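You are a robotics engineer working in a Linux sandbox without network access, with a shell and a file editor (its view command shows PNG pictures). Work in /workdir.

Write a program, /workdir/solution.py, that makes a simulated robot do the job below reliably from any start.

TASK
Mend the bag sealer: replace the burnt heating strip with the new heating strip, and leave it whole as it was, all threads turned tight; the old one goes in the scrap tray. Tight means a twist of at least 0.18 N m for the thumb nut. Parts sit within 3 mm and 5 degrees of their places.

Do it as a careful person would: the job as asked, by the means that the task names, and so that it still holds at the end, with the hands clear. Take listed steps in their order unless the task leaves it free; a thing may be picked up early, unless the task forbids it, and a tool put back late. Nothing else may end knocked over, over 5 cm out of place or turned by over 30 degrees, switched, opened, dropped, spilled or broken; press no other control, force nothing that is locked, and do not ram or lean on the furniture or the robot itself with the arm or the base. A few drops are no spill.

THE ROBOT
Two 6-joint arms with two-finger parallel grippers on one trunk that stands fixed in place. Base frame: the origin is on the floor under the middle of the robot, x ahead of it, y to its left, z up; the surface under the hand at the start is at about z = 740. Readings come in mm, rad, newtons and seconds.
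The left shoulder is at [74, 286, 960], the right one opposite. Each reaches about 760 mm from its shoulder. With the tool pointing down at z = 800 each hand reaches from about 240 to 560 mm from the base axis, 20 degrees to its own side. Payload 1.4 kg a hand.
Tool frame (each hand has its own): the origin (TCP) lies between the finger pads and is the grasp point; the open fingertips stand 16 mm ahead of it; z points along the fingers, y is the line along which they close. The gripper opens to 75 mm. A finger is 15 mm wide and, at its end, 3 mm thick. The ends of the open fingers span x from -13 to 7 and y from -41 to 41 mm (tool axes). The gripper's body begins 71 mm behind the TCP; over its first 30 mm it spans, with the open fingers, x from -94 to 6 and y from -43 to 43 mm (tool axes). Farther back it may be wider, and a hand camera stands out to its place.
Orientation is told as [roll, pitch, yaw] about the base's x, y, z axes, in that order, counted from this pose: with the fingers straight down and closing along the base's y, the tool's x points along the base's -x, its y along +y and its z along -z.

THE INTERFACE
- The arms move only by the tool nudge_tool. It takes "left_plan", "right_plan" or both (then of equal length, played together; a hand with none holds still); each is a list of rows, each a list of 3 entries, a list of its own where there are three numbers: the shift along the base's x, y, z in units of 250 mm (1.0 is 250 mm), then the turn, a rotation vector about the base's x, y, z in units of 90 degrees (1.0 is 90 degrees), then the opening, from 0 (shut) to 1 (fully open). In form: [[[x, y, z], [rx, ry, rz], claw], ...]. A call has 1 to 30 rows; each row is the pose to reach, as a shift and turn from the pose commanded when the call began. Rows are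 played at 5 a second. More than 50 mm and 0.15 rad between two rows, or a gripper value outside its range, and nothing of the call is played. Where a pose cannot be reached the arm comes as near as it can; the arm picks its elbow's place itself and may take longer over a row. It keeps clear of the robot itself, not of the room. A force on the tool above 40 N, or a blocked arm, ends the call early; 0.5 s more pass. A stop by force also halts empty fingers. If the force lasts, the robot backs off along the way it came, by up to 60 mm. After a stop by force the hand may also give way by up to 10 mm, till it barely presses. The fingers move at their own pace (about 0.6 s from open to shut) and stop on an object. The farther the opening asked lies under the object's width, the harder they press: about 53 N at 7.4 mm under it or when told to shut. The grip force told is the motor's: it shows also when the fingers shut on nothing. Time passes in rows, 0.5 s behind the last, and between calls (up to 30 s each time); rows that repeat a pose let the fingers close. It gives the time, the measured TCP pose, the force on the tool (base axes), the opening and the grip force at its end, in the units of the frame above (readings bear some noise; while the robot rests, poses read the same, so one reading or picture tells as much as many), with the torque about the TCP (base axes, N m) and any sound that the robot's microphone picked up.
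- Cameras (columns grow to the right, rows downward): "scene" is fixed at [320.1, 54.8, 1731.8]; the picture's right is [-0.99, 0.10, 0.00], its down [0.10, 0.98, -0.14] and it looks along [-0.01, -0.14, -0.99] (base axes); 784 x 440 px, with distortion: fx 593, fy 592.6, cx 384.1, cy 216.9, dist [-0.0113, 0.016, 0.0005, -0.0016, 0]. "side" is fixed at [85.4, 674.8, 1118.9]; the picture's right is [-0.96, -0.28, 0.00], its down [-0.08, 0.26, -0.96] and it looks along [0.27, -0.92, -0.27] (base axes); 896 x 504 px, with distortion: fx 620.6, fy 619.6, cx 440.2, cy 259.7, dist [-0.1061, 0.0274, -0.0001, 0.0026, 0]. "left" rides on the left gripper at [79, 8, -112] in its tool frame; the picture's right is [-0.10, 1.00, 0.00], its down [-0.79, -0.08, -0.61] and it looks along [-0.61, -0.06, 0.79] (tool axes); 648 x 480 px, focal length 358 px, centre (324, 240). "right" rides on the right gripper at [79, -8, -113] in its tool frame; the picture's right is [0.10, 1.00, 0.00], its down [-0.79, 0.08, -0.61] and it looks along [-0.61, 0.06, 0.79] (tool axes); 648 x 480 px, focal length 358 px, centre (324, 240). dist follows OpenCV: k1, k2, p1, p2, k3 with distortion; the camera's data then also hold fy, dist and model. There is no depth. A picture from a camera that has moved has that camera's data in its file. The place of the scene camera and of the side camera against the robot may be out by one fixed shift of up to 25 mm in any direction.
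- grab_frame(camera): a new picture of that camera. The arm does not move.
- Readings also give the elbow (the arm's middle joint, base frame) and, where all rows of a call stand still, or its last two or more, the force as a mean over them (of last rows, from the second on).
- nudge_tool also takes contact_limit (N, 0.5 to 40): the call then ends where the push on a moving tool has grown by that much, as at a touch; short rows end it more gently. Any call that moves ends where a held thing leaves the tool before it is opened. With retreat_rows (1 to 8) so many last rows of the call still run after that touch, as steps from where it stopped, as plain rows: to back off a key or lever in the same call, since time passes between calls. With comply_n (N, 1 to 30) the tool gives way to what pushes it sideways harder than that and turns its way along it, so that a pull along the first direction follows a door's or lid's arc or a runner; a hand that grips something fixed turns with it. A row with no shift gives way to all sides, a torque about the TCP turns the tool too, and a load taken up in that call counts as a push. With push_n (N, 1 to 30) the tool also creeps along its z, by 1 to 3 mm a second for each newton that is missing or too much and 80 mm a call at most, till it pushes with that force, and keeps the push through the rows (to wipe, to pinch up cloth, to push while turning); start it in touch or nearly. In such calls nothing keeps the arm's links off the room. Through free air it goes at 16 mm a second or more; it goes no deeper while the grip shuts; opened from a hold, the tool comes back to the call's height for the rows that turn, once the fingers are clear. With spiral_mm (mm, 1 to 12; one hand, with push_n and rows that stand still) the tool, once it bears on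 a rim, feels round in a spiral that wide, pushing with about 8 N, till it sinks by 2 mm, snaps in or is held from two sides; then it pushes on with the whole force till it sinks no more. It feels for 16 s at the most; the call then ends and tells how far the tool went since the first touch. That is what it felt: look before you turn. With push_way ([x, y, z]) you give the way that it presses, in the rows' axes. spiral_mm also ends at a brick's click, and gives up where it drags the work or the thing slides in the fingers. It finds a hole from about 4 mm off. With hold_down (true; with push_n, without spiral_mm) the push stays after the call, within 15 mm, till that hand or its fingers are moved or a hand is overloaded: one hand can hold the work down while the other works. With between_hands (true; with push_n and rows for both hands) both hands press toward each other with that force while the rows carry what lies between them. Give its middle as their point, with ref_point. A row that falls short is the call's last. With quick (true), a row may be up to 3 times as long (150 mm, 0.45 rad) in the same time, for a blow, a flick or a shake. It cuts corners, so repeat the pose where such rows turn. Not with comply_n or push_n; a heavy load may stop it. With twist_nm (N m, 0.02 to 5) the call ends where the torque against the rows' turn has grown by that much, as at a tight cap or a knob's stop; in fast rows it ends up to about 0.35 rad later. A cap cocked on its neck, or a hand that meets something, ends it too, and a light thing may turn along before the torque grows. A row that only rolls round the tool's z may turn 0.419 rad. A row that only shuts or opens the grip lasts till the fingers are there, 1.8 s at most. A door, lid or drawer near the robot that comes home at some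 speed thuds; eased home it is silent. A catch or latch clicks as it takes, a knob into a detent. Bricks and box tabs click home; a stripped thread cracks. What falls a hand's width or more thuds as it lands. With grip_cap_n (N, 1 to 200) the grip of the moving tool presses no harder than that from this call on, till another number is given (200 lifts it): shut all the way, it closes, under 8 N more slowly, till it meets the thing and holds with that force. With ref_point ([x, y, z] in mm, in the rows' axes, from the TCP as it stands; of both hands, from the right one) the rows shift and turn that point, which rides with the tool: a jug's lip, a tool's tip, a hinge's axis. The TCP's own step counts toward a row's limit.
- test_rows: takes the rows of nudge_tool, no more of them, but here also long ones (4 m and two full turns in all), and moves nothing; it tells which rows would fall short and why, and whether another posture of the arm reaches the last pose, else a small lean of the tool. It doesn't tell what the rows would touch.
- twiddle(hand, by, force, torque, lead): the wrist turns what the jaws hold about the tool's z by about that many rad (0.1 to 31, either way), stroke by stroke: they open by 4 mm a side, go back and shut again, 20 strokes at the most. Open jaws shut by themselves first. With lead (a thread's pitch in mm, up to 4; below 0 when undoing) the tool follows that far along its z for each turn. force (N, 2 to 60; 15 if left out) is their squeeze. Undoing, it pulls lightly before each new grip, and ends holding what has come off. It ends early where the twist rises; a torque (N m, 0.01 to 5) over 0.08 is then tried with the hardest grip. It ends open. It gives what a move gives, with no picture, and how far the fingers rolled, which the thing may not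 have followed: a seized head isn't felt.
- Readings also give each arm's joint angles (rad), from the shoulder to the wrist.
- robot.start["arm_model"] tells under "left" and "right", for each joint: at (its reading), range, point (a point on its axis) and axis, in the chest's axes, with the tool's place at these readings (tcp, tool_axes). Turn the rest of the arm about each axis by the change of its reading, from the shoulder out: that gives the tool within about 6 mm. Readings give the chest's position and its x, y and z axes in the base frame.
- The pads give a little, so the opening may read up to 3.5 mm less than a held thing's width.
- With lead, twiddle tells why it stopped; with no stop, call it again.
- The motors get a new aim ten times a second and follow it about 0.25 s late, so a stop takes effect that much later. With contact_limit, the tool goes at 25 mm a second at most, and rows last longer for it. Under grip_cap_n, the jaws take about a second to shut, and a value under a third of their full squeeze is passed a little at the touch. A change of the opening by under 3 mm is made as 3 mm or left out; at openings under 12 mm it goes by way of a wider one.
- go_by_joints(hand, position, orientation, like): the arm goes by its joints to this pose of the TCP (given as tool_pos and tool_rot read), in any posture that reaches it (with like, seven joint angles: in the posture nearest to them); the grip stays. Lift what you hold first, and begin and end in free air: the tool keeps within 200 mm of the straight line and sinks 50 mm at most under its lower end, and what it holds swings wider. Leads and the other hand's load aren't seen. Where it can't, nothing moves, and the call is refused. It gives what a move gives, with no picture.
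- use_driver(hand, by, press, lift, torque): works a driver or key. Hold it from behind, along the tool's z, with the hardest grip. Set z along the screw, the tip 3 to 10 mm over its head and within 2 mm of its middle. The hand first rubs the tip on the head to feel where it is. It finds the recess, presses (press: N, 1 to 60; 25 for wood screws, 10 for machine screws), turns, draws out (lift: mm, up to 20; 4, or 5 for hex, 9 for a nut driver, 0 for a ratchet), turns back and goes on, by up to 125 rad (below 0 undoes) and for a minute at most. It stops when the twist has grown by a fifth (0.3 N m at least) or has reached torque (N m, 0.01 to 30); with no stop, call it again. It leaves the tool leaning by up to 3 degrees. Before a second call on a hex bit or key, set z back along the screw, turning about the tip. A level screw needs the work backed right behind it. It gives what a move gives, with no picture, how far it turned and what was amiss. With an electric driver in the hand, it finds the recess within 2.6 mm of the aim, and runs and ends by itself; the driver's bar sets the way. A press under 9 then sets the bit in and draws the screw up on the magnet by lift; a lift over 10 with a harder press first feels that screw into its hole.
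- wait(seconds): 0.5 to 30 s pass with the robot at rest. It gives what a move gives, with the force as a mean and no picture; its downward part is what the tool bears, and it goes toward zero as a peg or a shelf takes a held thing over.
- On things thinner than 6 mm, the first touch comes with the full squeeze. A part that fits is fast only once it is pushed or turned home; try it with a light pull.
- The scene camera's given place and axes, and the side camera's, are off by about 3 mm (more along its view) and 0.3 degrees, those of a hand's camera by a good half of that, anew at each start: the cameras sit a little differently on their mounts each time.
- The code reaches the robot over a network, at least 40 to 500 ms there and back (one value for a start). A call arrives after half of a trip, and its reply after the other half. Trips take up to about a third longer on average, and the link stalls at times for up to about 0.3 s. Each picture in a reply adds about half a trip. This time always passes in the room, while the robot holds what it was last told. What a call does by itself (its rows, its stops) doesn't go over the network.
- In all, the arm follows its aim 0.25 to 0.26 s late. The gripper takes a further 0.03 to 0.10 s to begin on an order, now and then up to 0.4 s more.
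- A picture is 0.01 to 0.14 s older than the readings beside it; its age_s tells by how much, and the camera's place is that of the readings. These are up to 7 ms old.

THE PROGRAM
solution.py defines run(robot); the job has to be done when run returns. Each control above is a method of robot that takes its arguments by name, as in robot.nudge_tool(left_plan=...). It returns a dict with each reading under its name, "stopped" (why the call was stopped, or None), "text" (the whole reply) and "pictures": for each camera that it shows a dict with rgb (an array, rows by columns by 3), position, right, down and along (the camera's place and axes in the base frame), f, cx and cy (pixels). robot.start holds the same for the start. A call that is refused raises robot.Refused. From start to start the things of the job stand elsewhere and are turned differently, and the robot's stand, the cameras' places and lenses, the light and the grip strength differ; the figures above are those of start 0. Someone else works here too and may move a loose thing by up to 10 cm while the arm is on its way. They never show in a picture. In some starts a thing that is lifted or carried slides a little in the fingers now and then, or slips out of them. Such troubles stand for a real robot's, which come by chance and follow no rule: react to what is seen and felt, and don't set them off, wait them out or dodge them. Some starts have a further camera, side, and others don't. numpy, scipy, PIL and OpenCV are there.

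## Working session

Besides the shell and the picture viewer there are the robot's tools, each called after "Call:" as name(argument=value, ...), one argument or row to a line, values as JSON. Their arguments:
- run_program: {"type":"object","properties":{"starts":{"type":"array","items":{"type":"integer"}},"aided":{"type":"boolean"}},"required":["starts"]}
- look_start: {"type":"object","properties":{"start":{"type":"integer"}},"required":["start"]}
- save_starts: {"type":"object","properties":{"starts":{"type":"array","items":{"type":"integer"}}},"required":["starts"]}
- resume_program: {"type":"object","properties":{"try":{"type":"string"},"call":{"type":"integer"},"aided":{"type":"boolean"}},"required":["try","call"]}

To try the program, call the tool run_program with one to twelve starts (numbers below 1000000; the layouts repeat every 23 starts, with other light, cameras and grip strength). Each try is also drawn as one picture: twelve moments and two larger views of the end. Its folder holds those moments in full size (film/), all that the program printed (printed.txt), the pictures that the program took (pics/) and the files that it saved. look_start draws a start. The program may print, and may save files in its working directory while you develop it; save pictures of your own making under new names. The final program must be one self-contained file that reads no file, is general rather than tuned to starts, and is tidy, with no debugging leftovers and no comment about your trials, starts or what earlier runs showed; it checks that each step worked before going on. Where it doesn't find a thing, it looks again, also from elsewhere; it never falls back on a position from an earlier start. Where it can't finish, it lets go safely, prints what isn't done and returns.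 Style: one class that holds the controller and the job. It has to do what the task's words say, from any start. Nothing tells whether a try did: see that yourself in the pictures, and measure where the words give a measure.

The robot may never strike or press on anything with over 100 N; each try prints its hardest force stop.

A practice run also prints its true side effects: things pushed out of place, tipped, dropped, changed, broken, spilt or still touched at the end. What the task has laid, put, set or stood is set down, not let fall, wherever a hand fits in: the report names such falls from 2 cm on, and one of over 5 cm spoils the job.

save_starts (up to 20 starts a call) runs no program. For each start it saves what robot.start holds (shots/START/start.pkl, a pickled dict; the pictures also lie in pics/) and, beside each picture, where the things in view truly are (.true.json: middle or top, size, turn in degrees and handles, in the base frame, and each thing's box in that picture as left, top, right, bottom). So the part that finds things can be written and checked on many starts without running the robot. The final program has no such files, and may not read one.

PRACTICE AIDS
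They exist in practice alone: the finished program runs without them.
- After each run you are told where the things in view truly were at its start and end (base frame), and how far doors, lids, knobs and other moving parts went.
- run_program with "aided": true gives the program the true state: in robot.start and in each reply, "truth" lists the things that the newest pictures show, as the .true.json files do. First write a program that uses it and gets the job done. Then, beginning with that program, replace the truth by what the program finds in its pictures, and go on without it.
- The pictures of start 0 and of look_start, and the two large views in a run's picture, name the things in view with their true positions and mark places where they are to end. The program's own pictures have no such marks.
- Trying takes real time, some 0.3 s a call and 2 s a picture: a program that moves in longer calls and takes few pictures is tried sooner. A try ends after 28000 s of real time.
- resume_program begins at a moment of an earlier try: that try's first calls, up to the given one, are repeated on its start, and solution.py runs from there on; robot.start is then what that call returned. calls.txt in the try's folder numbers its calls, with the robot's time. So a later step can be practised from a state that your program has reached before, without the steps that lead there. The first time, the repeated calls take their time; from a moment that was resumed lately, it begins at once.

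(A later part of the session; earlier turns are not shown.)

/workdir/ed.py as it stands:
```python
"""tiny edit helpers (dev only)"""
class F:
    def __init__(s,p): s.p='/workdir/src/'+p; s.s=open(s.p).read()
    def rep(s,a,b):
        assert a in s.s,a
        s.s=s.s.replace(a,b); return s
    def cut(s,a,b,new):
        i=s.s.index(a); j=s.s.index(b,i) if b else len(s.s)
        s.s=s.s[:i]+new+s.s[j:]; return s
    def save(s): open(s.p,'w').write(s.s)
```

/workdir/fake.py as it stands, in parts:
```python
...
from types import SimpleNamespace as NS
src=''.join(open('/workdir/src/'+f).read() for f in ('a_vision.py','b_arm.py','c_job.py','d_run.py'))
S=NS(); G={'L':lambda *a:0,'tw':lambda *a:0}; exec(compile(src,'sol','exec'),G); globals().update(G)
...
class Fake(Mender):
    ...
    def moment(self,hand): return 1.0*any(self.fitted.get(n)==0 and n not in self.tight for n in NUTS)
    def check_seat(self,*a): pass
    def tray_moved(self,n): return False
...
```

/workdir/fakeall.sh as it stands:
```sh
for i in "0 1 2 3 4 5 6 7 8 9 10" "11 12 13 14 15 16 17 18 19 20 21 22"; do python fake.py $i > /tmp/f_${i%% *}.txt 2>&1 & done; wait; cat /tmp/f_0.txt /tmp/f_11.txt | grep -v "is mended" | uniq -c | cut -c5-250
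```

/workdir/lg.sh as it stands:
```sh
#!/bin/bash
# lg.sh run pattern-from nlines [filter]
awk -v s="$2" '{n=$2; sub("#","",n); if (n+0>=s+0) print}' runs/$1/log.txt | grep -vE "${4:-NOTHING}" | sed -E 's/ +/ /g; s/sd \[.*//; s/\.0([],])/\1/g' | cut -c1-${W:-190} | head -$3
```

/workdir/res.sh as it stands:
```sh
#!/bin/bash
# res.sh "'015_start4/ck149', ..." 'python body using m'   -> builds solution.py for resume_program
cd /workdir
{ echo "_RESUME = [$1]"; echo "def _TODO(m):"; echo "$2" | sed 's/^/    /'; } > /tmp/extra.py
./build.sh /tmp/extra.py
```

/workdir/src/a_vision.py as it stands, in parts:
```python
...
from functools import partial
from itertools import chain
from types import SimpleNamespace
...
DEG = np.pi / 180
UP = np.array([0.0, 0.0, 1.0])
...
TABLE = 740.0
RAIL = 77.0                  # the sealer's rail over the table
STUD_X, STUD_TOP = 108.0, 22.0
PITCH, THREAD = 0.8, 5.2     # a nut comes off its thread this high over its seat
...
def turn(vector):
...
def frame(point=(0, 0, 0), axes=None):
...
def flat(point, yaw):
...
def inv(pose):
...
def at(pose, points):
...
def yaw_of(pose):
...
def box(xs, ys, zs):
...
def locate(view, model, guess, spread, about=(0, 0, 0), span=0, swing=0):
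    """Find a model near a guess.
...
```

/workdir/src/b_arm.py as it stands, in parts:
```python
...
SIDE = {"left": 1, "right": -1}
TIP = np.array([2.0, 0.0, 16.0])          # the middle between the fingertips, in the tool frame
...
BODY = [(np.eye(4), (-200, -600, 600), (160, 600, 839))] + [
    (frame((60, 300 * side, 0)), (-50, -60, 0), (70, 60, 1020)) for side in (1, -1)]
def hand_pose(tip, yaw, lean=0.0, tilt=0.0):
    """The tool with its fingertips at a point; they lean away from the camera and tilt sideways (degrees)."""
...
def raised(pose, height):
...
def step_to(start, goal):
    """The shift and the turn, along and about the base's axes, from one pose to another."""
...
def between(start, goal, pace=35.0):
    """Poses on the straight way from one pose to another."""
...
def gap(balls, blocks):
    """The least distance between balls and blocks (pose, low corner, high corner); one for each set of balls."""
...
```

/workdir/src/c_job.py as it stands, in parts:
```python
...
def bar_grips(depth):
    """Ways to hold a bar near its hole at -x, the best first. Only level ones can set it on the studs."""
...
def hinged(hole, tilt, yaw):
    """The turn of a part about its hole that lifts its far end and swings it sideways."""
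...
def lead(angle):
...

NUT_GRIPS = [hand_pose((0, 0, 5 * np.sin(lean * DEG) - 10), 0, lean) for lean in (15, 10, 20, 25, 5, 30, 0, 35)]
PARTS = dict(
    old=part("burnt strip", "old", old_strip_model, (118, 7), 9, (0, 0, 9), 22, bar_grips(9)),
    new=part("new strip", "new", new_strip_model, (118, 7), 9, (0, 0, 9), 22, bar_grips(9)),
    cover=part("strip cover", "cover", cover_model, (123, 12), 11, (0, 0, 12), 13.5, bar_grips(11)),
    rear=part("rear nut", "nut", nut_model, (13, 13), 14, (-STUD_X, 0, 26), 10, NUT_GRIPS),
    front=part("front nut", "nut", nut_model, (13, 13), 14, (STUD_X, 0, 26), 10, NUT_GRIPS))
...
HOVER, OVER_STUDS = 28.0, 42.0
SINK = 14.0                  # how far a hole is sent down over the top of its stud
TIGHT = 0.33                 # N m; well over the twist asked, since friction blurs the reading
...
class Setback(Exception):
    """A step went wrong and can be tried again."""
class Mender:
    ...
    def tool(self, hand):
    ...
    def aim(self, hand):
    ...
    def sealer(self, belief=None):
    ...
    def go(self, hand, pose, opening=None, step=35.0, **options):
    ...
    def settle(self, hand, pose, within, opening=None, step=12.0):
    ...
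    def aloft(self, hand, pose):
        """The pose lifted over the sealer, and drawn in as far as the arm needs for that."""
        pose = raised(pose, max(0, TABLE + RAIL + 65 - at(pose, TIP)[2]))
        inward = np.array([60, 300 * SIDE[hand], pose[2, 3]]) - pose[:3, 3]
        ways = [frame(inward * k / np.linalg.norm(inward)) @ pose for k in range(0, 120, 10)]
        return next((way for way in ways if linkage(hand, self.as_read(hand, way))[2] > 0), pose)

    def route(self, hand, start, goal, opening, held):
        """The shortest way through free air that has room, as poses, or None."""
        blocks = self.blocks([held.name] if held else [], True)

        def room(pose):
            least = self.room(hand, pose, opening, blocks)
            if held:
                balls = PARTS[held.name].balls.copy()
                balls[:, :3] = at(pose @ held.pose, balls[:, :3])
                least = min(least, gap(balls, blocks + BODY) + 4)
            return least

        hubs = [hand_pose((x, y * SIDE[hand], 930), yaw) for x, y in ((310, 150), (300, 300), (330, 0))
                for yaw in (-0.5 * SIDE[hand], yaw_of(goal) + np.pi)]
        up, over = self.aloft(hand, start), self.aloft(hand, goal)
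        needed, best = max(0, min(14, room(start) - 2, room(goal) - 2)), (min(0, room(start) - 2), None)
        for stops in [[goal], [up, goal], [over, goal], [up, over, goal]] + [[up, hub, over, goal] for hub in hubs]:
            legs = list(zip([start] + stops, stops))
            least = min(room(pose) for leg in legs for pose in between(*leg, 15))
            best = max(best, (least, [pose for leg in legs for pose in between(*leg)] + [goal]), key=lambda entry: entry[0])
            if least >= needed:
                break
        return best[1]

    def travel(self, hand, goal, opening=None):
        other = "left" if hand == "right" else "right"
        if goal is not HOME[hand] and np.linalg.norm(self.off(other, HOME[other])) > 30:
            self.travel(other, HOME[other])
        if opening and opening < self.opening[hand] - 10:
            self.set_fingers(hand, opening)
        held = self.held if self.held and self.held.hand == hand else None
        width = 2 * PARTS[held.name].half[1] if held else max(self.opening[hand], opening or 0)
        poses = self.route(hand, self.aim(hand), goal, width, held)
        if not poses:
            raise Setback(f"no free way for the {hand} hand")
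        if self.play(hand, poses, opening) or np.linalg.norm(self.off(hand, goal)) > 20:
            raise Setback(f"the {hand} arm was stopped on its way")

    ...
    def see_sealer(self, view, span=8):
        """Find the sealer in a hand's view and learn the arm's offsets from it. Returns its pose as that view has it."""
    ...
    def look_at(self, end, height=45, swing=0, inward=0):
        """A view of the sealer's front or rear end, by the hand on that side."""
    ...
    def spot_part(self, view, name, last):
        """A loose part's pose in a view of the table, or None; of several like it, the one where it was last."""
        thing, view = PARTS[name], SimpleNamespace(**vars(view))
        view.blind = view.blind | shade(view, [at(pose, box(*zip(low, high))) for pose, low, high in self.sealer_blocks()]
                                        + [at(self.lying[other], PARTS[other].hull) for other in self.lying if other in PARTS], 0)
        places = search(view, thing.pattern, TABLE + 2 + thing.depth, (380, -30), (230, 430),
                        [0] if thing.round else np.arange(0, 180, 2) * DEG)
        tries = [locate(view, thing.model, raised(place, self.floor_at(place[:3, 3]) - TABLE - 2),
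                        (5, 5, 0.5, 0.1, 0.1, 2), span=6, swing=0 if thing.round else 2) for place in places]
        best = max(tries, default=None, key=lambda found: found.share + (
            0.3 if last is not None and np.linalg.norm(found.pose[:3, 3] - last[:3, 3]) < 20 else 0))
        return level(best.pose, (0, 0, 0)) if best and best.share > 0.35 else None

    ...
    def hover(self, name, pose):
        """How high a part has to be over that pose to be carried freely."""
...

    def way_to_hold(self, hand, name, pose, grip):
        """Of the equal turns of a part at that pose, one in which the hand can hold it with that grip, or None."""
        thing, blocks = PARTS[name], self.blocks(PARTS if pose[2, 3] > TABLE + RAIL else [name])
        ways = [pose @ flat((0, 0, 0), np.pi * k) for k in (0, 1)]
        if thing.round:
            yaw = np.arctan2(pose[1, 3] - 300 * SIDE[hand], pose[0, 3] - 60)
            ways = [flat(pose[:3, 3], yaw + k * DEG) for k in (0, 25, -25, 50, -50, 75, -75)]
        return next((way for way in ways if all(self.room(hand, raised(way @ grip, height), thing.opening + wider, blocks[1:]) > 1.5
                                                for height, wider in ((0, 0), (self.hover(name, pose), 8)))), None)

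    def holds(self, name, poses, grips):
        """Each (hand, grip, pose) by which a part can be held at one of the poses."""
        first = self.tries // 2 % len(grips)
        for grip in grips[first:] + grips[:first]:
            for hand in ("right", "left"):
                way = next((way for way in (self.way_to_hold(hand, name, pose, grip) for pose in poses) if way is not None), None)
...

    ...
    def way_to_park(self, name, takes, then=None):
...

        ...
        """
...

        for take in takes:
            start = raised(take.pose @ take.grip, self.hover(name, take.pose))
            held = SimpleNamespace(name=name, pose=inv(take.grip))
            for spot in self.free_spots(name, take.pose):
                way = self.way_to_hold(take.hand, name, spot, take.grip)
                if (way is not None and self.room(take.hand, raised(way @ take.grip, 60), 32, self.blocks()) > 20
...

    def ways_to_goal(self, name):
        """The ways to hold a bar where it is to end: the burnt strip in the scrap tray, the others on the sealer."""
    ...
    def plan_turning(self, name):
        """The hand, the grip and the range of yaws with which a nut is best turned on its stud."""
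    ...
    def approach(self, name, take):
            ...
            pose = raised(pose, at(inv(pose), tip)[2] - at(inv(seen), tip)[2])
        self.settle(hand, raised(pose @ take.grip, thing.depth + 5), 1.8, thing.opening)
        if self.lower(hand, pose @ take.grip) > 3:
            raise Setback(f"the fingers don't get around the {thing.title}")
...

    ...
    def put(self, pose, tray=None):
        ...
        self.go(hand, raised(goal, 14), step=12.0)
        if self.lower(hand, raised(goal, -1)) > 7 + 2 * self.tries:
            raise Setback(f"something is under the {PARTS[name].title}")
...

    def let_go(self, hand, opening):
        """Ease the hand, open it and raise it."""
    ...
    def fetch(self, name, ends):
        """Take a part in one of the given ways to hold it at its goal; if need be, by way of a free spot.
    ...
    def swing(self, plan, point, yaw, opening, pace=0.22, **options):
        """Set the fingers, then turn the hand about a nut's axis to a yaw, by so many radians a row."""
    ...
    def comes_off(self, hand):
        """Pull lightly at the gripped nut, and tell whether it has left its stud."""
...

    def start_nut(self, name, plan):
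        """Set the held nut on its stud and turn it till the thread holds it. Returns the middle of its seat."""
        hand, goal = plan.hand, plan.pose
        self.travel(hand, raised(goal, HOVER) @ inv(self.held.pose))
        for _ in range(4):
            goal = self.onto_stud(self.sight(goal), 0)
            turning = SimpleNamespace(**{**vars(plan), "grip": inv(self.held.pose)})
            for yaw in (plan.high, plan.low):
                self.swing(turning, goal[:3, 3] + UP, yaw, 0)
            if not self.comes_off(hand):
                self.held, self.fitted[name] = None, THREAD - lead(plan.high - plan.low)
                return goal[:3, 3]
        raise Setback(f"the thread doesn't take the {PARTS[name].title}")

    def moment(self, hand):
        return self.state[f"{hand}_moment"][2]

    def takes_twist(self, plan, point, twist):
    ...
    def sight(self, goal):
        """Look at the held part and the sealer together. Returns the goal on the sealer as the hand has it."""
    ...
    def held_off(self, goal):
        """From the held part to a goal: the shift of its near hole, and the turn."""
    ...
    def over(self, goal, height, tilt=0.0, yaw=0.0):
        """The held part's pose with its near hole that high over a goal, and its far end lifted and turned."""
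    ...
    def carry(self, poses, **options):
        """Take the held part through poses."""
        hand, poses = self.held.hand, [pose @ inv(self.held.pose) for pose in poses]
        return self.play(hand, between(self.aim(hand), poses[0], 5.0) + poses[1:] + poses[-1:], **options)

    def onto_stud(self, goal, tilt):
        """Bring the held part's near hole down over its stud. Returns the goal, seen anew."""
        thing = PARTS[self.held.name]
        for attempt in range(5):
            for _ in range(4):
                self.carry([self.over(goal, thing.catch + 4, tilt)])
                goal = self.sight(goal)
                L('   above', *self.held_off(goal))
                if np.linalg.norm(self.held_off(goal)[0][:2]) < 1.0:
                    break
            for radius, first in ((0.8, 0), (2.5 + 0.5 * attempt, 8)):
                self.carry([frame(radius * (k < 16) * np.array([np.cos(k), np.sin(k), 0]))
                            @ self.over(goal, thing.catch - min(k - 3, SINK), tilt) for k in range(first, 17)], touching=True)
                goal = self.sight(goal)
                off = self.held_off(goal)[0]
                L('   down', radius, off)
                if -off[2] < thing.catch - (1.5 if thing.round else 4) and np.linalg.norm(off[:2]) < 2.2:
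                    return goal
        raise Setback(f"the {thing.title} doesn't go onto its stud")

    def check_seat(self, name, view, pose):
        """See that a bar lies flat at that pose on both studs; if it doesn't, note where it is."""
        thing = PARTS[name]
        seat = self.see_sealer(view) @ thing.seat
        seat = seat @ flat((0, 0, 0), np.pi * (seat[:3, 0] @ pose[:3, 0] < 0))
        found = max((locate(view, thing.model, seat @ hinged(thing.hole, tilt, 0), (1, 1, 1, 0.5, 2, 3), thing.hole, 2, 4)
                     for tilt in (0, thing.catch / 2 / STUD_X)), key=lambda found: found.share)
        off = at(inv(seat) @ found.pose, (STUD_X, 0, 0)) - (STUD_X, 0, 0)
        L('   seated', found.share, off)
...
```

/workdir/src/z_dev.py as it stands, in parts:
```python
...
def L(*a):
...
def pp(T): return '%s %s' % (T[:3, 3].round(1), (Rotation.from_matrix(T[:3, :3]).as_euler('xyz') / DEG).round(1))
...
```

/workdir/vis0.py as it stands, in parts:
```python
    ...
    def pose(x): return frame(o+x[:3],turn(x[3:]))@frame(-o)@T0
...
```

```bash
cd /workdir && W=165 ./lg.sh 024_start6 357 42 "grab_frame|span 12|span 3.0|held|TXT"
```

```text
 849.7 #357 nudge r n10 d[ 71.4 -141. 92.2] r[ 0.4 -0.7 -22.4] -> [444.3, -194.3, 886] F[-0.2, 0.1, 1.6] M[0, 0.04, 0.01] w23.8 54N 
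 849.7 #358 locate 3 sealer_model span 8 share 0.86 chg [-0.3 -0.07 -0.51 0.1 0.2 -0.11] 
 852.0 #359 nudge r n3 d[ 0.7 -0.6 -9.3] r[-0.3 1.4 -0.2] -> [446.1, -195.2, 877.2] F[1.1, 0.2, -0.3] M[0, 0, -0.01] w23.8 54N 
 852.0 #360 locate 6 sealer_model span 8 share 0.86 chg [-0.14 -0.24 -0.41 0. 0.18 -0.16] 
 854.3 #361 nudge r n3 d[ 2.6 0.2 -8.4] r[-0.3 -0.3 0. ] -> [449.5, -194.3, 869.2] F[0.4, -0.4, 0.2] M[0, 0.01, 0.01] w23.8 54N 
 855.5 #362 nudge r n2 d[-0.6 -0.3 -0.3] r[-0.2 -0. 0.1] -> [448.6, -194.4, 866.8] F[1.3, -0.1, 0.3] M[0, 0.01, 0.02] w23.8 54N 
 857.4 #363 nudge r n5 d[-0.1 -0.2 -9.3] r[0.2 0. 0. ] -> [449, -194.7, 864] F[-0.1, 0.4, 4.9] M[0.02, 0.06, -0.02] w23.8 54N 
 862.7 #364 nudge r n22 d[ 0.7 6.1 -1. ] r[0. 0. 0.] -> [449.3, -192.4, 864.2] F[-0.7, -0.5, 5.6] M[-0.05, 0.12, -0.02] w23.8 54N 
 864.5 #365 nudge r n5 d[-0.7 -6.1 -7. ] r[-0. -0. -0.] -> [450, -194.9, 863.5] F[-1.1, 1.2, 8.7] M[-0.03, 0.1, -0.01] w23.8 54N 
 864.5 #365 RES rear B 3 0 [-3.95 -0.1 -9.45] [-4.18 -2.16 -9.73] [-4.99 0.21 -8.93] catch 10 [2.6 0. 8.7] [-179.6 -15.3 -179.7]
 866.8 #366 nudge r n7 d[-3.1 -0.1 25.9] r[0. 0. 0.] -> [443.4, -196.5, 871.6] F[-0.3, 1.3, 0.4] M[-0.04, -0.02, 0.01] w23.8 54N 
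 866.8 #367 locate 9 sealer_model span 8 share 0.85 chg [ 0.03 -0.45 -0.05 -0.01 0.08 -0.14] 
 869.1 #368 nudge r n3 d[ 4.3 1. -4.6] r[ 0.6 -0.4 0.1] -> [450.1, -194.2, 871.4] F[-1, 1, -0.8] M[-0.01, 0.03, -0.02] w23.8 54N 
 870.4 #369 nudge r n2 d[-0.8 -0.3 -1.2] r[-0.4 0.7 0. ] -> [448.5, -194.5, 868.9] F[-1, 0, -0.3] M[-0.01, -0.02, 0.01] w23.8 54N 
 872.2 #370 nudge r n5 d[ -0. -0.2 -10. ] r[-0.1 -0.2 -0.1] -> [449.4, -194.9, 864.6] F[0.7, 0.8, 3.1] M[0, 0.07, -0.01] w23.8 54N 
 890.1 #371 nudge r n2 d[1. 0. 5.8] r[ 0.2 -0.1 -0. ] {'push_n': 4, 'spiral_mm': 6, 'push_way': [0, 0, -1]} -> [448.2, -197.3, 864.8] F[1.5, 0.8, 3.3] M[0.07, 0.01, 
 890.1 #371 RES rear A 3 0 [-4.08 -0.08 -9.74] [-3.92 1.35 -9.42] [-3.92 1.35 -9.42] catch 10 [2.5 0. 8.9] [-179.7 -15.2 -179.7]
 891.8 #372 nudge r n4 d[-2.9 2.3 12. ] r[-2.9 3.5 -0.4] -> [427.8, -206.6, 863.9] F[0.1, 0.4, 0] M[0, -0.01, -0.01] w23.8 53N 
 891.8 #373 locate 12 sealer_model span 8 share 0.73 chg [ 0.89 0.4 -0.22 0.04 0.17 0.13] 
 894.2 #374 nudge r n4 d[ 8.5 10. -1.7] r[ 2.4 -3.3 0.3] -> [432.8, -200.9, 860.6] F[-0.3, -0.8, -0.3] M[-0.01, 0.03, 0.02] w23.8 54N 
 895.7 #375 nudge r n3 d[6.2 5.1 4.1] r[ 1.3 -1.6 0.2] -> [432.6, -199.8, 861.3] F[-1.1, -0.6, -0.3] M[-0.03, -0.01, -0.01] w23.8 54N 
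 897.2 #376 nudge r n3 d[5.9 4.3 3.5] r[ 1. -1.5 0.1] -> [431.9, -197.2, 862] F[-4.1, -1.6, -1.6] M[-0.07, 0.02, -0.02] w23.8 54N 
 899.3 #377 nudge r n6 d[ 6.1 3. -6.9] r[ 0.4 -1.4 0.1] -> [431.7, -195.9, 859.9] F[-3.2, -2.7, 0.8] M[-0.08, 0.08, 0.03] w23.8 54N 
 904.6 #378 nudge r n22 d[ 0.7 6.1 -1. ] r[0. 0. 0.] -> [431.4, -193.4, 855.3] F[-2.7, -1.3, 1.3] M[-0.04, 0.04, -0.01] w23.8 54N 
 906.5 #379 nudge r n5 d[-0.6 -6.1 -7. ] r[-0. -0. -0.] -> [431.6, -194.3, 854.7] F[-3.9, -1.2, 6.8] M[-0.09, 0.02, 0.01] w23.8 53N 
 906.5 #379 RES rear B 0 3 [13.7 1.81 -5.58] [14.19 -0.51 -1.09] [13.85 0.24 -0.39] catch 10 [2.6 0. 8.8] [-179.7 -15.2 -179.7]
 908.7 #380 nudge r n7 d[-0. -3.1 25.9] r[-0. -0. -0.] -> [450.9, -189.2, 874.8] F[0.2, 1.3, -0.3] M[-0.05, 0.02, -0.05] w23.8 54N 
 908.7 #381 locate 15 sealer_model span 8 share 0.87 chg [ 0.54 -0.35 -0.02 -0.07 -0.01 -0.1 ] 
 911.0 #382 nudge r n3 d[-3.2 -0.1 -6.8] r[-1.3 2.7 -0. ] -> [451.7, -187.7, 875.4] F[-0.5, 0.2, -0.3] M[-0.01, -0.02, 0.01] w23.8 54N 
 912.2 #383 nudge r n2 d[-2.9 -1.6 -3.1] r[-1.2 1.5 -0.1] -> [449.1, -189.4, 872.5] F[-0.5, -0.3, -0.9] M[0.01, 0.03, -0.02] w23.8 54N 
 913.5 #384 nudge r n2 d[-1.6 -0.7 -1.7] r[-0. -0. -0.1] -> [448.8, -189.4, 870.4] F[1.5, 0.1, -0.5] M[0, -0.04, 0.01] w23.8 54N 
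 915.3 #385 nudge r n5 d[ -1.4 -0.7 -10.7] r[-0. -0. -0.1] -> [447, -189.9, 864.3] F[0.9, 0.1, 4] M[-0.01, 0.06, 0] w23.8 54N 
 932.4 #386 nudge r n2 d[1.6 1.2 5.6] r[-0.2 -0.1 -0. ] {'push_n': 4, 'spiral_mm': 6, 'push_way': [0, 0, -1]} -> [448.2, -194.7, 864.8] F[0.7, 1.4, 3.4] M[0.03, 0.03
 932.4 #386 RES rear A 0 3 [-1.65 -4.07 -9.55] [-3.71 -0.1 -9.56] [-3.71 -0.1 -9.56] catch 10 [2.6 0. 8.8] [-179.8 -15.2 -179.7]
 934.1 #387 nudge r n4 d[-2.7 0.5 11.9] r[-2.1 3.2 -0.3] -> [430.7, -203, 865.1] F[0.1, 0, -0.8] M[0.02, 0.05, 0.04] w23.8 54N 
 934.1 #388 locate 18 sealer_model span 8 share 0.8 chg [-0.05 0.5 -0.31 -0.01 0.22 0.06] 
 936.3 #389 nudge r n3 d[ 3.7 4.2 -2.4] r[ 2.2 -3.2 0.3] -> [431.9, -201.2, 860.5] F[-0.7, 0.1, -0.6] M[0, 0.05, 0.02] w23.8 54N 
 937.8 #390 nudge r n3 d[4.4 3.1 3.6] r[ 0.9 -0.9 0.1] -> [431.9, -199.8, 861.2] F[-1.3, -0.2, -0.6] M[-0.02, 0.03, -0.01] w23.8 54N 
 939.4 #391 nudge r n3 d[4.5 2.5 3.3] r[ 0.6 -0.9 0. ] -> [431.9, -199, 862.9] F[-1.6, -0.2, -0.3] M[-0.03, 0.03, 0.02] w23.8 54N 
 941.4 #392 nudge r n6 d[ 4.5 2.1 -7.5] r[ 0.5 -1. 0.1] -> [432.2, -198.6, 860.3] F[-2, -0.4, 0.9] M[-0.06, 0.05, 0.01] w23.8 54N 
 946.7 #393 nudge r n22 d[ 0.7 6.1 -1. ] r[0. 0. 0.] -> [431.5, -195.8, 855.4] F[-0.9, -1, 0.5] M[-0.03, 0.06, 0.01] w23.8 54N 
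 948.6 #394 nudge r n5 d[-0.7 -6.1 -7. ] r[-0. -0. -0.] -> [432.1, -197.8, 855] F[-1.5, 0.6, 5.4] M[-0.03, 0, -0.03] w23.8 54N 
```

```bash
cd /workdir
python - <<'E'
from ed import F
c=F('c_job.py')
c.rep('(0, 0, 9), 22, bar_grips(9))','(0, 0, 9), 21, bar_grips(9))').rep('(0, 0, 12), 13.5,','(0, 0, 12), 12.5,').rep('26), 10, NUT_GRIPS)','26), 9.5, NUT_GRIPS)')
c.rep("SINK = 14.0 ","SINK = 12.0 ")
c.rep("hand_pose((0, 0, 5 * np.sin(lean * DEG) - 10), 0, lean)","hand_pose((-1, 0, 5 * np.sin(lean * DEG) - 10.5), 0, lean)")
c.cut("    def onto_stud(","    def check_seat(",'''    def onto_stud(self, goal, tilt):
        """Bring the held part's near hole down over its stud. Returns the goal, seen anew.

        The aim is corrected on the way down, as the joints' friction then stays the same. A part that
        bears on the stud sticks there, so after a miss it is lifted and aimed a little aside.
        """
        thing = PARTS[self.held.name]
        look = (lambda pose: pose) if thing.round else self.sight
        for attempt in range(18):
            aside = frame(0.75 * np.sqrt(max(0, attempt - 1)) * turn([0, 0, 2.4 * attempt])[:, 0])
            for height in (13, 9, 6, 3)[bool(attempt):]:
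                self.carry([aside @ self.over(goal, thing.catch + height, tilt)])
                goal = look(goal) if height == 9 else goal
            L('   above', attempt, self.held_off(aside @ goal)[0])
            if np.linalg.norm(self.held_off(aside @ goal)[0][:2]) < 1.3 or attempt % 3 == 2:
                self.carry([aside @ self.over(goal, thing.catch - 7, tilt)], touching=True)
                L('   peck', self.held_off(goal)[0])
                if -self.held_off(goal)[0][2] < thing.catch - 2:
                    self.carry([self.over(goal, thing.catch - SINK, tilt)], touching=True)
                    goal = look(goal)
                    off = self.held_off(goal)[0]
                    L('   down', off)
                    if -off[2] < thing.catch - (2.5 if thing.round else 5.5) and np.linalg.norm(off[:2]) < 4:
                        return goal
            self.carry([self.over(goal, thing.catch + 18, tilt)], touching=True)
        raise Setback(f"the {thing.title} doesn't go onto its stud")

''')
c.rep("between(self.aim(hand), poses[0], 5.0)","between(self.aim(hand), poses[0], 3.0)")
c.save()
E
cat > /tmp/body.py <<'E'
name=m.held.name; thing=PARTS[name]; hand=m.held.hand
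tilt=0 if thing.round else 5*DEG
if thing.round: goal=m.plan_turning(name).pose
else: goal=m.way_to_hold(hand,name,m.sealer()@thing.seat,inv(m.held.pose))
H=HOVER if thing.round else OVER_STUDS
for k in range(7):
    m.travel(hand, raised(goal, H) @ inv(m.held.pose))
    goal=m.onto_stud(m.sight(goal),tilt)
    L('RES',name,k,m.held_off(goal)[0],pp(m.held.pose))
    m.go(hand,raised(m.tool(hand),50),step=6.0)
    m.go(hand,frame((-30,25*(-1)**k,10))@m.tool(hand))
E
./res.sh "'021_start6/ck213','021_start6/ck253','021_start6/ck356'" "$(cat /tmp/body.py)"
```

```text
(no output)
```

Call:
resume_program(
  try="021_start6",
  call=213,
)

```text
start 6: the program ran to its end; ended at 729 s after 131 calls; force stops 0; side effects: strip new is still touched; picture: runs/025_start6/film.png
truly, at the start (base frame, mm): bag sealer middle [460.0, -120.0, 803.0], turned -104.0 degrees; new heating strip middle [254.0, -145.0, 748.0], turned 95.0 degrees; strip cover middle [471.0, -94.0, 823.0], turned -104.0 degrees; thumb nut middle [497.0, 11.0, 836.0], turned -104.0 degrees; thumb nut middle [445.0, -199.0, 836.0], turned -104.0 degrees; burnt heating strip middle [471.0, -94.0, 821.0], turned -104.0 degrees; scrap tray top [438.0, 143.0, 744.0], turned -180.0 degrees; sealer arm middle [397.0, -387.0, 958.0], turned to 140.0 degrees (shut 0.0, open 140.0); spares tray middle [281.0, -122.0, 748.0], turned -84.0 degrees; scrap tray middle [438.0, 143.0, 748.0], turned -180.0 degrees; bag sealer leaflet middle [722.0, -174.0, 873.0], turned -100.0 degrees
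truly, at the end (base frame, mm): bag sealer middle [460.0, -120.0, 803.0], turned -104.0 degrees; new heating strip middle [442.0, -71.0, 898.0], turned 76.0 degrees; strip cover middle [268.0, -416.0, 745.0], turned -119.0 degrees; thumb nut middle [407.0, 14.0, 747.0], turned -81.0 degrees; thumb nut middle [379.0, -63.0, 747.0], turned -67.0 degrees; burnt heating strip middle [427.0, 123.0, 748.0], turned -178.0 degrees; scrap tray top [438.0, 143.0, 744.0], turned -180.0 degrees; spares tray middle [281.0, -122.0, 748.0], turned -84.0 degrees; sealer arm middle [398.0, -387.0, 958.0], turned to 140.0 degrees (shut 0.0, open 140.0); bag sealer leaflet middle [722.0, -174.0, 873.0], turned -100.0 degrees; scrap tray middle [438.0, 143.0, 748.0], turned -180.0 degrees
truly, parts that move: sealer arm turns from 0 (shut) to 140 (open) degrees: 140 at the start, 140 to 140 on the way, 140 at the end
resume 021_start6/ck213.pkl 2.3
cpu 17
```

Call:
resume_program(
  try="021_start6",
  call=253,
)

```text
start 6: the program ran to its end; ended at 768 s after 109 calls; force stops 0; side effects: strip cover is still touched; picture: runs/026_start6/film.png
truly, at the start (base frame, mm): bag sealer middle [460.0, -120.0, 803.0], turned -104.0 degrees; new heating strip middle [254.0, -145.0, 748.0], turned 95.0 degrees; strip cover middle [471.0, -94.0, 823.0], turned -104.0 degrees; thumb nut middle [497.0, 11.0, 836.0], turned -104.0 degrees; thumb nut middle [445.0, -199.0, 836.0], turned -104.0 degrees; burnt heating strip middle [471.0, -94.0, 821.0], turned -104.0 degrees; scrap tray top [438.0, 143.0, 744.0], turned -180.0 degrees; sealer arm middle [397.0, -387.0, 958.0], turned to 140.0 degrees (shut 0.0, open 140.0); spares tray middle [281.0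, -122.0, 748.0], turned -84.0 degrees; scrap tray middle [438.0, 143.0, 748.0], turned -180.0 degrees; bag sealer leaflet middle [722.0, -174.0, 873.0], turned -100.0 degrees
truly, at the end (base frame, mm): bag sealer middle [460.0, -120.0, 803.0], turned -104.0 degrees; new heating strip middle [471.0, -93.0, 821.0], turned 76.0 degrees; strip cover middle [440.0, -68.0, 888.0], turned -104.0 degrees; thumb nut middle [407.0, 14.0, 747.0], turned -81.0 degrees; thumb nut middle [379.0, -63.0, 747.0], turned -67.0 degrees; burnt heating strip middle [427.0, 123.0, 748.0], turned -178.0 degrees; scrap tray top [438.0, 143.0, 744.0], turned -180.0 degrees; spares tray middle [281.0, -122.0, 748.0], turned -84.0 degrees; sealer arm middle [398.0, -387.0, 958.0], turned to 140.0 degrees (shut 0.0, open 140.0); bag sealer leaflet middle [722.0, -174.0, 873.0], turned -100.0 degrees; scrap tray middle [438.0, 143.0, 748.0], turned -180.0 degrees
truly, parts that move: sealer arm turns from 0 (shut) to 140 (open) degrees: 140 at the start, 140 to 140 on the way, 140 at the end
resume 021_start6/ck253.pkl 1.9
cpu 11
```

Call:
resume_program(
  try="021_start6",
  call=356,
)

```text
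start 6: the program ran to its end; ended at 1026 s after 105 calls; force stops 0; side effects: sealer nut is still touched; picture: runs/027_start6/film.png
truly, at the start (base frame, mm): bag sealer middle [460.0, -120.0, 803.0], turned -104.0 degrees; new heating strip middle [254.0, -145.0, 748.0], turned 95.0 degrees; strip cover middle [471.0, -94.0, 823.0], turned -104.0 degrees; thumb nut middle [497.0, 11.0, 836.0], turned -104.0 degrees; thumb nut middle [445.0, -199.0, 836.0], turned -104.0 degrees; burnt heating strip middle [471.0, -94.0, 821.0], turned -104.0 degrees; scrap tray top [438.0, 143.0, 744.0], turned -180.0 degrees; sealer arm middle [397.0, -387.0, 958.0], turned to 140.0 degrees (shut 0.0, open 140.0); spares tray middle [281.0, -122.0, 748.0], turned -84.0 degrees; scrap tray middle [438.0, 143.0, 748.0], turned -180.0 degrees; bag sealer leaflet middle [722.0, -174.0, 873.0], turned -100.0 degrees
truly, at the end (base frame, mm): bag sealer middle [459.0, -120.0, 803.0], turned -104.0 degrees; new heating strip middle [471.0, -93.0, 821.0], turned 76.0 degrees; strip cover middle [471.0, -94.0, 823.0], turned -104.0 degrees; thumb nut middle [496.0, 11.0, 836.0], turned -107.0 degrees; thumb nut middle [415.0, -174.0, 895.0], turned -90.0 degrees; burnt heating strip middle [427.0, 123.0, 748.0], turned -178.0 degrees; scrap tray top [438.0, 143.0, 744.0], turned -180.0 degrees; sealer arm middle [398.0, -387.0, 958.0], turned to 140.0 degrees (shut 0.0, open 140.0); spares tray middle [281.0, -122.0, 748.0], turned -84.0 degrees; bag sealer leaflet middle [722.0, -174.0, 873.0], turned -100.0 degrees; scrap tray middle [438.0, 143.0, 748.0], turned -180.0 degrees
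truly, parts that move: sealer arm turns from 0 (shut) to 140 (open) degrees: 140 at the start, 140 to 140 on the way, 140 at the end
resume 021_start6/ck356.pkl 2.4
cpu 3
```

```bash
cd /workdir && for r in 025 026 027; do grep -E "RES|above|peck|down|SETB|Error" runs/${r}_start6/log.txt | sed -E 's/ +/ /g; s/^ //' | cut -d' ' -f3- | tr '\n' ';' | sed 's/RES/\nRES/g' | cut -c1-420; echo; done
```

```text
above 0 [ -0.38 0.06 -24.93];peck [ -2.13 -0.78 -21.08];above 1 [ -1.59 -0.77 -26.58];above 2 [ 0.2 -0.55 -24.37];peck [ -1.62 0.28 -21.51];above 3 [ -1.04 0.52 -24.74];peck [ -2.08 -0.84 -21.59];above 4 [ 0.77 -0.17 -22.52];peck [ 0.63 -0.68 -16.29];down [ 0.25 -0.83 -12.86];
RES new 0 [ 0.25 -0.83 -12.86] [-67.4 0.1 9. ] [179.7 -0.2 180. ];above 0 [ -0.43 -0.55 -24.56];peck [ -0.46 -0.99 -17.27];down [ -0.73 -0.55 -12.52];
RES new 1 [ -0.73 -0.55 -12.52] [-67.3 0. 9.2] [179.7 -0.4 180. ];above 0 [ -0.52 -0.36 -25.3 ];peck [ -1.69 0.27 -21.24];above 1 [ 0.2 -0.38 -25.31];peck [ -0.06 -0.28 -15.5 ];down [ -0.34 -0.77 -10.35];
RES new 2 [ -0.34 -0.77 -10.35] [-67.4 0. 9.1] [ 179.7 -0.3 -180. ];above 0 [ -0.67 -0.18 -24.17];peck [ -0.28 0.03 -20.16];above 1 [ -0.1 0.55 -25.73];peck [ -2.01 0.06 -22.06];above 2 [ -0.39 0.63 -24.31];peck [ -0.25 0.7 -16.1 ];down [ -0.3 0.11 -10.13];
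RES new 3 [ -0.3 0.11 -10.13] [-67.4 0. 9.2] [ 179.6 -0.4 -180. ];above 0 [ -0.96 -0.56 -25.54];peck [ -0.11 0.1 -17.74];down [ -0.31 0.52 -13.75];
RES new 4 [ -0.31 0.52 -13.75] [-67.4 0. 9.4] [ 179.6 -0.5 -180. ];above 0 [ -0.4 0.46 -25.78];peck [ -1.77 -0.16 -21.23];above 1 [ -0.12 0.26 -23.9 ];peck [ -0.22 -0.12 -15.74];down [ -0.27 -0.54 -11.23];
RES new 5 [ -0.27 -0.54 -11.23] [-67.3 0. 9.1] [ 179.7 -0.4 -180. ];above 0 [ -0.17 -0.35 -25.52];peck [ 0.44 -0.31 -15.36];down [ -0.59 -0.38 -12.06];
RES new 6 [ -0.59 -0.38 -12.06] [-67.4 0. 9.2] [ 179.7 -0.4 -180. ];

above 0 [ -0.45 -0.3 -17.12];peck [-0.26 0.04 -9.25];down [-0.21 0.14 -3.28];
RES cover 0 [-0.21 0.14 -3.28] [-67. 0.1 5. ] [-179.9 0.1 179.9];above 0 [ 0. -0.1 -15.76];peck [-0.5 -0.61 -9.16];down [-0.5 0.08 -3.46];
RES cover 1 [-0.5 0.08 -3.46] [-67. 0.1 5.2] [180. -0.1 180. ];above 0 [ 0.39 0.2 -14.19];peck [ -1.54 -1.33 -12.06];above 1 [ -0.87 -0.54 -17.31];peck [-0.1 -0.23 -7.45];down [-0.27 0.06 -3.23];
RES cover 2 [-0.27 0.06 -3.23] [-67.1 0.1 5.2] [-179.9 0. 180. ];above 0 [ 0.75 0.2 -14.77];peck [ -0.39 -0.18 -11.11];above 1 [ -0.29 0.08 -16.7 ];peck [ -1.41 -0.5 -11.69];above 2 [ -0.33 -0.15 -14.75];peck [ -0.54 0.48 -11.2 ];above 3 [ -0.04 0.3 -16.63];peck [-0.16 -1.69 -6.09];down [-0.57 -1.77 -0.14];
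RES cover 3 [-0.57 -1.77 -0.14] [-67.2 0. 5.5] [-179.9 -0.1 -180. ];above 0 [ 0.07 -0.05 -16.99];peck [ -0.45 -0.14 -10.18];down [-0.54 -0.03 -3.39];
RES cover 4 [-0.54 -0.03 -3.39] [-67.1 0. 5.3] [-180. -0.1 -180. ];above 0 [ -0.29 -0.92 -17.19];peck [-0.24 -0.62 -5.88];down [-0.23 -0.52 -1.33];
RES cover 5 [-0.23 -0.52 -1.33] [-67.1 -0. 5.5] [-180. -0.2 -179.9];above 0 [ 0.22 -0.37 -17.64];peck [-0.52 -0.65 -7.94];down [-0.88 -0.77 -1.04];
RES cover 6 [-0.88 -0.77 -1.04] [-67.2 0. 5.5] [-179.9 -0.2 -180. ];

above 0 [ -0.59 0.13 -12.41];peck [-0.15 0.06 -4.64];down [-0.25 0.06 -4.23];
RES rear 0 [-0.25 0.06 -4.23] [2.5 0. 8.9] [-179.7 -15.2 -179.7];above 0 [ -0. -0.69 -13.41];peck [ 0.41 -0.67 -4.35];down [ 0.32 -0.57 -4.05];
RES rear 1 [ 0.32 -0.57 -4.05] [2.6 0. 8.8] [ 180. -14.7 -179.7];above 0 [ -1.07 -0.09 -13.46];peck [-0.18 -0.01 -7.54];above 1 [ 0.11 -0.27 -13.21];peck [ 0.57 -0.38 -4.76];down [ 0.19 0.12 -4.66];
RES rear 2 [ 0.19 0.12 -4.66] [2.6 0. 8.8] [ 179.8 -14.7 -179.7];above 0 [ -0.41 -0.73 -13.74];peck [ 0.36 -0.32 -4.89];down [ 0.35 -0.62 -4.59];
RES rear 3 [ 0.35 -0.62 -4.59] [2.6 0. 8.8] [ 179.8 -14.8 -179.7];above 0 [ -0.85 -0.36 -12.86];peck [-1.67 0.55 -9.81];above 1 [ 0.54 -0.14 -11.44];peck [-0.55 -0.63 -8.89];above 2 [ -0.79 -0.47 -14.4 ];peck [ 0.39 0.79 -5.24];down [ 0.28 0.5 -4.94];
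RES rear 4 [ 0.28 0.5 -4.94] [ 2.6 -0. 8.8] [-179.9 -14.7 -179.7];above 0 [ -0.55 -0.34 -12.42];peck [-1.34 -0.15 -9.56];above 1 [ -0.28 -0.53 -13.61];peck [-1.5 -0.71 -9.38];above 2 [ 0.18 0.08 -12.24];peck [-0.87 0.55 -9.59];above 3 [ -0.32 0.62 -12.61];peck [-1.57 -0.89 -9.3 ];above 4 [ -0.13 0.18 -12.62];peck [ 0.49 -1.33 -5.08];down [ 0.3 -1.13 -4.78];
RES rear 5 [ 0.3 -1.13 -4.78] [ 2.6 -0. 8.8] [ 180. -14.8 -179.7];above 0 [ -0.3 -0.99 -12.52];peck [ 0.33 0.31 -5.16];down [ 0.22 -0.27 -4.65];
RES rear 6 [ 0.22 -0.27 -4.65] [2.6 0. 8.9] [ 179.7 -15. -179.7];
```

```bash
cd /workdir && python - <<'E'
from ed import F
c=F('c_job.py')
c.rep("if -self.held_off(goal)[0][2] < thing.catch - 2:","if -self.held_off(goal)[0][2] < thing.catch - 1:")
c.cut("    def route(","    def travel(",'''    def route(self, hand, start, goal, opening, held):
        """The shortest way through free air that has room, else the roomiest one, as poses; or None."""
        blocks = self.blocks([held.name] if held else [], True)

        def room(pose):
            least = self.room(hand, pose, opening, blocks)
            if held:
                balls = PARTS[held.name].balls.copy()
                balls[:, :3] = at(pose @ held.pose, balls[:, :3])
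                least = min(least, gap(balls, blocks + BODY) + 4)
            return least

        def wanted(pose):
            """The hand strays by a centimetre on its way, but hardly when it goes straight up or down."""
            return min(22, *(there + 0.6 * np.linalg.norm(step_to(end, pose) * (1, 1, 0, 60, 60, 60)) for end, there in ends))

        hubs = [hand_pose((x, y * SIDE[hand], 930), yaw) for x, y in ((310, 150), (300, 300), (330, 0))
                for yaw in (-0.5 * SIDE[hand], yaw_of(goal) + np.pi)]
        up, over, ends = self.aloft(hand, start), self.aloft(hand, goal), [(end, room(end) - 2) for end in (start, goal)]
        best = (-np.inf, None)
        for stops in [[goal], [up, goal], [over, goal], [up, over, goal]] + [[up, hub, over, goal] for hub in hubs]:
            legs = list(zip([start] + stops, stops))
            rooms = np.array([(room(pose), wanted(pose)) for leg in legs for pose in between(*leg, 15)])
            spare = (rooms[:, 0] - rooms[:, 1]).min()
            if rooms[:, 0].min() > min(0, ends[0][1]) and spare > best[0] + 1:
                best = spare, [pose for leg in legs for pose in between(*leg) + [leg[1]]]
            if best[0] >= 0:
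                break
        return best[1]

''')
c.rep("at(pose, TIP)[2]))\n        inward","at(pose, TIP)[2]))\n        inward").rep("TABLE + RAIL + 65 - at","TABLE + RAIL + 70 - at")
c.cut("    def way_to_hold(","    def holds(",'''    def around(self, name, pose):
        """What the fingers have to keep off when they hold a part at that pose."""
        return self.blocks(PARTS if pose[2, 3] > TABLE + RAIL else [name])[1:]

    def way_to_hold(self, hand, name, pose, grip, margin=1.5):
        """Of the equal turns of a part at that pose, a roomy one in which the hand can hold it with that grip, or None."""
        thing, blocks, best = PARTS[name], self.around(name, pose), None
        ways = [pose @ flat((0, 0, 0), np.pi * k) for k in (0, 1)]
        if thing.round:
            yaw = np.arctan2(pose[1, 3] - 300 * SIDE[hand], pose[0, 3] - 60)
            ways = [flat(pose[:3, 3], yaw + k * DEG) for k in (0, 25, -25, 50, -50, 75, -75)]
        for way in ways:
            room = self.room(hand, way @ grip, thing.opening, blocks)
            if margin < room and self.room(hand, raised(way @ grip, self.hover(name, pose)), thing.opening + 8, blocks) > 1.5:
                best, margin = way, room
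                if room > 12:
                    break
        return best

''')
c.rep('''        for take in takes:
            start =''','''        for margin, take in product((9, 1.5), takes):
            start =''').rep("way = self.way_to_hold(take.hand, name, spot, take.grip)","way = self.way_to_hold(take.hand, name, spot, take.grip, margin)")
c.rep('''        self.settle(hand, raised(pose @ take.grip, thing.depth + 5), 1.8, thing.opening)
''','''        openings = thing.opening + np.array([12, 6, 0])
        rooms = [min(5, self.room(hand, pose @ take.grip, opening, self.around(name, pose))) for opening in openings]
        opening = next(opening for opening, room in zip(openings, rooms) if room > rooms[-1] - 0.5)
        self.settle(hand, raised(pose @ take.grip, thing.depth + 5), 1.8, opening)
''')
c.rep("> 7 + 2 * self.tries:","> (7 if PARTS[name].round else 13) + 2 * self.tries:")
c.cut("    def start_nut(","    def moment(",'''    def start_nut(self, name, plan):
        """Set the held nut on its stud and turn it till the thread holds it. Returns the middle of its seat."""
        hand, goal = plan.hand, plan.pose
        for _ in range(4):
            self.travel(hand, raised(goal, HOVER) @ inv(self.held.pose))
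            goal = self.onto_stud(self.sight(goal), 0)
            seat = goal[:3, 3] - self.held_off(goal)[0] * (1, 1, 0)
            turning = SimpleNamespace(**{**vars(plan), "grip": inv(self.held.pose)})
            for yaw in (plan.high, plan.low):
                self.swing(turning, seat - 2 * UP, yaw, 0, 0.09)
            if not self.comes_off(hand):
                self.held, self.fitted[name] = None, THREAD - lead(plan.high - plan.low)
                return seat
            self.go(hand, raised(self.tool(hand), HOVER - 10))
        raise Setback(f"the thread doesn't take the {PARTS[name].title}")

''')
c.cut("    def check_seat(",None,'''    def onto_studs(self, goal):
        """Set the held bar on the studs: the near hole first, then, once it is in line, the far one.

        Returns the goal, seen anew.
        """
        tilt, height, trim = 5 * DEG, PARTS[self.held.name].catch - SINK, 0.0
        goal = self.onto_stud(self.sight(goal), tilt)
        for _ in range(6):
            astray = self.held_off(goal)[1]
            L('   astray', astray / DEG, trim / DEG)
            if abs(astray) < 0.2 * DEG:
                break
            trim += 0.8 * astray
            self.carry([self.over(goal, height, tilt, trim)], touching=True)
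            goal = self.sight(goal)
        self.carry([self.over(goal, height, each, trim) for each in np.linspace(tilt, -1.5 * DEG, 9)]
                   + [self.over(goal, height, -1.5 * DEG, 1.5 * DEG * np.sin(k * np.pi / 6)) for k in range(1, 13)], touching=True)
        self.carry([self.over(goal, -3, -0.5 * DEG)], touching=True)
        return self.sight(goal)

    def is_seated(self, name, seat, pose):
        """Whether both holes of a bar at that pose are down on the studs."""
        holes = box((-STUD_X, STUD_X), (0,), (0,))
        off = at(inv(seat) @ pose, holes) - holes
        L('   seated', *off)
        return abs(off[:, :2]).max() < 4 and off[:, 2].max() < 0.5 * PARTS[name].catch

    def check_seat(self, name, pose):
        """From its far end, see that a bar lies flat at that pose; if it doesn't, note where it is."""
        thing = PARTS[name]
        view = self.look_at("front" if pose[:3, 0] @ self.sealer()[:3, 0] > 0 else "rear")
        seat = self.see_sealer(view) @ thing.seat
        seat = seat @ flat((0, 0, 0), np.pi * (seat[:3, 0] @ pose[:3, 0] < 0))
        found = max((locate(view, thing.model, seat @ hinged(thing.hole, tilt, 0), (1, 1, 1, 0.5, 2, 3), thing.hole, 2, 4)
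                     for tilt in (0, thing.catch / 2 / STUD_X)), key=lambda found: found.share)
        if found.share < 0.55 or not self.is_seated(name, seat, found.pose):
            del self.fitted[name]
            self.lying[name] = found.pose
            raise Setback(f"the {thing.title} isn't down on both studs")

    def install(self, name):
        """Put a bar onto the studs."""
        end = self.fetch(name, self.ways_to_goal(name))
        for _ in range(4):
            self.travel(end.hand, raised(end.pose, OVER_STUDS) @ inv(self.held.pose))
            goal = self.onto_studs(end.pose)
            if self.is_seated(name, goal, self.tool(end.hand) @ self.held.pose):
                self.fitted[name] = 0.0
                self.let_go(end.hand, PARTS[name].opening)
                return self.check_seat(name, goal)
            self.go(end.hand, raised(self.tool(end.hand), OVER_STUDS), step=4.0)
        raise Setback(f"the {PARTS[name].title} doesn't go down on both studs")
''')
c.rep("best.share > 0.35 else","best.share > (0.6 if thing.round else 0.35) else")
c.save()
F('a_vision.py').rep("import chain","import chain, product").save()
E
sed -i 's/    def check_seat(self,\*a): pass/    def check_seat(self,*a): pass\n    def is_seated(self,*a): return True/' fake.py
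bash fakeall.sh; python t13.py | cut -c1-150
```

```text
  1 0 ok ->(525,85) ->(345,-275) cover:r0 ->(375,-95) old:r0 ->(326,146) new:r0 cover:r0 front:l25 rear:r10 t719 cpu6
  1 1 ok ->(495,145) ->(300,-290) cover:r0 ->(375,85) old:l20 ->(383,282) new:r0 cover:r0 front:l15 rear:r0 t704 cpu7
  1 2 ok ->(450,145) ->(345,-230) cover:r0 ->(345,-50) old:l10 ->(366,228) new:r0 cover:r0 front:l15 rear:r10 t707 cpu7
  1 3 ok ->(495,100) ->(330,-275) cover:r0 ->(375,-50) old:l30 ->(397,174) new:r0 cover:r0 front:l20 rear:r10 t714 cpu6
  1 4 ok ->(390,160) ->(525,-170) cover:r0 ->(345,-20) old:l0 ->(344,268) new:r0 cover:r0 front:l15 rear:r0 t708 cpu9
  1 5 ok ->(375,160) ->(345,-215) cover:r0 ->(345,-35) old:l0 ->(391,277) new:r0 cover:r0 front:l15 rear:r10 t710 cpu7
  1 6 ok ->(405,25) ->(375,-65) cover:r0 ->(525,-320) old:r10 ->(418,123) new:r0 cover:r0 front:l25 rear:r0 t704 cpu10
  1 7 ok ->(345,25) ->(495,-320) cover:r0 ->(390,-50) old:r0 ->(364,136) new:r0 cover:r0 front:r15 rear:r0 t680 cpu6
  1 8 ok ->(435,160) ->(300,-245) cover:r0 ->(375,-185) old:l10 ->(383,276) new:r0 cover:r0 front:l15 rear:r15 t702 cpu9
  1 9 ok new:r24 ->(270,-155) ->(360,40) ->(255,-380) cover:r0 ->(525,-215) old:r0 ->(326,144) new:r0 cover:r0 front:l15 rear:r10 t739 cpu10
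  1 10 ok ->(330,-35) ->(360,-380) cover:r0 ->(405,55) old:r0 ->(390,-200) old:l20 ->(379,182) new:r0 cover:r0 front:r15 rear:r15 t722 cpu10
  1 11 ok ->(315,55) ->(345,-320) cover:r0 ->(330,-125) old:l10 ->(352,161) new:r0 cover:r0 front:l15 rear:r15 t687 cpu8
  1 12 ok ->(360,55) ->(345,-20) cover:r0 ->(525,-155) old:r0 ->(319,157) new:r0 cover:r0 front:l15 rear:r0 t693 cpu7
  1 13 ok ->(405,100) ->(390,-260) cover:r0 ->(360,-65) old:l20 ->(385,193) new:r0 cover:r0 front:l15 rear:r15 t695 cpu7
  1 14 ok ->(510,85) ->(345,-275) cover:r0 ->(225,-215) old:r0 ->(420,-20) old:l0 ->(406,271) new:r0 cover:r0 front:l35 rear:r0 t757 cpu9
  1 15 ok ->(435,55) ->(240,-380) cover:r0 ->(495,-305) old:r0 ->(348,146) new:r0 cover:r0 front:r15 rear:r10 t713 cpu11
  1 16 ok ->(495,40) ->(390,-320) cover:r0 ->(345,-140) old:r0 ->(338,145) new:r0 cover:r0 front:l15 rear:r15 t682 cpu8
  1 17 ok ->(315,115) ->(270,-215) cover:r0 ->(315,-305) old:l0 ->(461,255) new:r0 cover:r0 front:l15 rear:r10 t722 cpu13
  1 18 ok ->(435,-5) ->(360,-365) cover:r0 ->(345,-185) old:r0 ->(336,150) new:r0 cover:r0 front:r15 rear:r15 t692 cpu8
  1 19 ok ->(495,-5) ->(300,-410) cover:r0 ->(360,-200) old:r0 ->(361,126) new:r0 cover:r0 front:r15 rear:r10 t699 cpu6
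  1 20 ok ->(450,-35) ->(420,-335) cover:r0 ->(240,-155) old:r0 ->(405,25) old:l0 ->(433,180) new:r0 cover:r0 front:r30 rear:r15 t736 cpu9
  1 21 ok ->(285,40) ->(390,-275) cover:r0 ->(375,-95) old:r0 ->(347,126) new:r0 cover:r0 front:l15 rear:r10 t702 cpu6
  1 22 ok ->(510,160) ->(375,-215) cover:r0 ->(330,145) old:r0 ->(375,-35) old:l0 ->(338,276) new:r0 cover:r0 front:l15 rear:r10 t745 cpu9
[ 515. -100.  817.] [-180.    0. -111.]Traceback (most recent call last):
  File "/workdir/t13.py", line 7, in <module>
    for p in P:
             ^
TypeError: 'NoneType' object is not iterable
```

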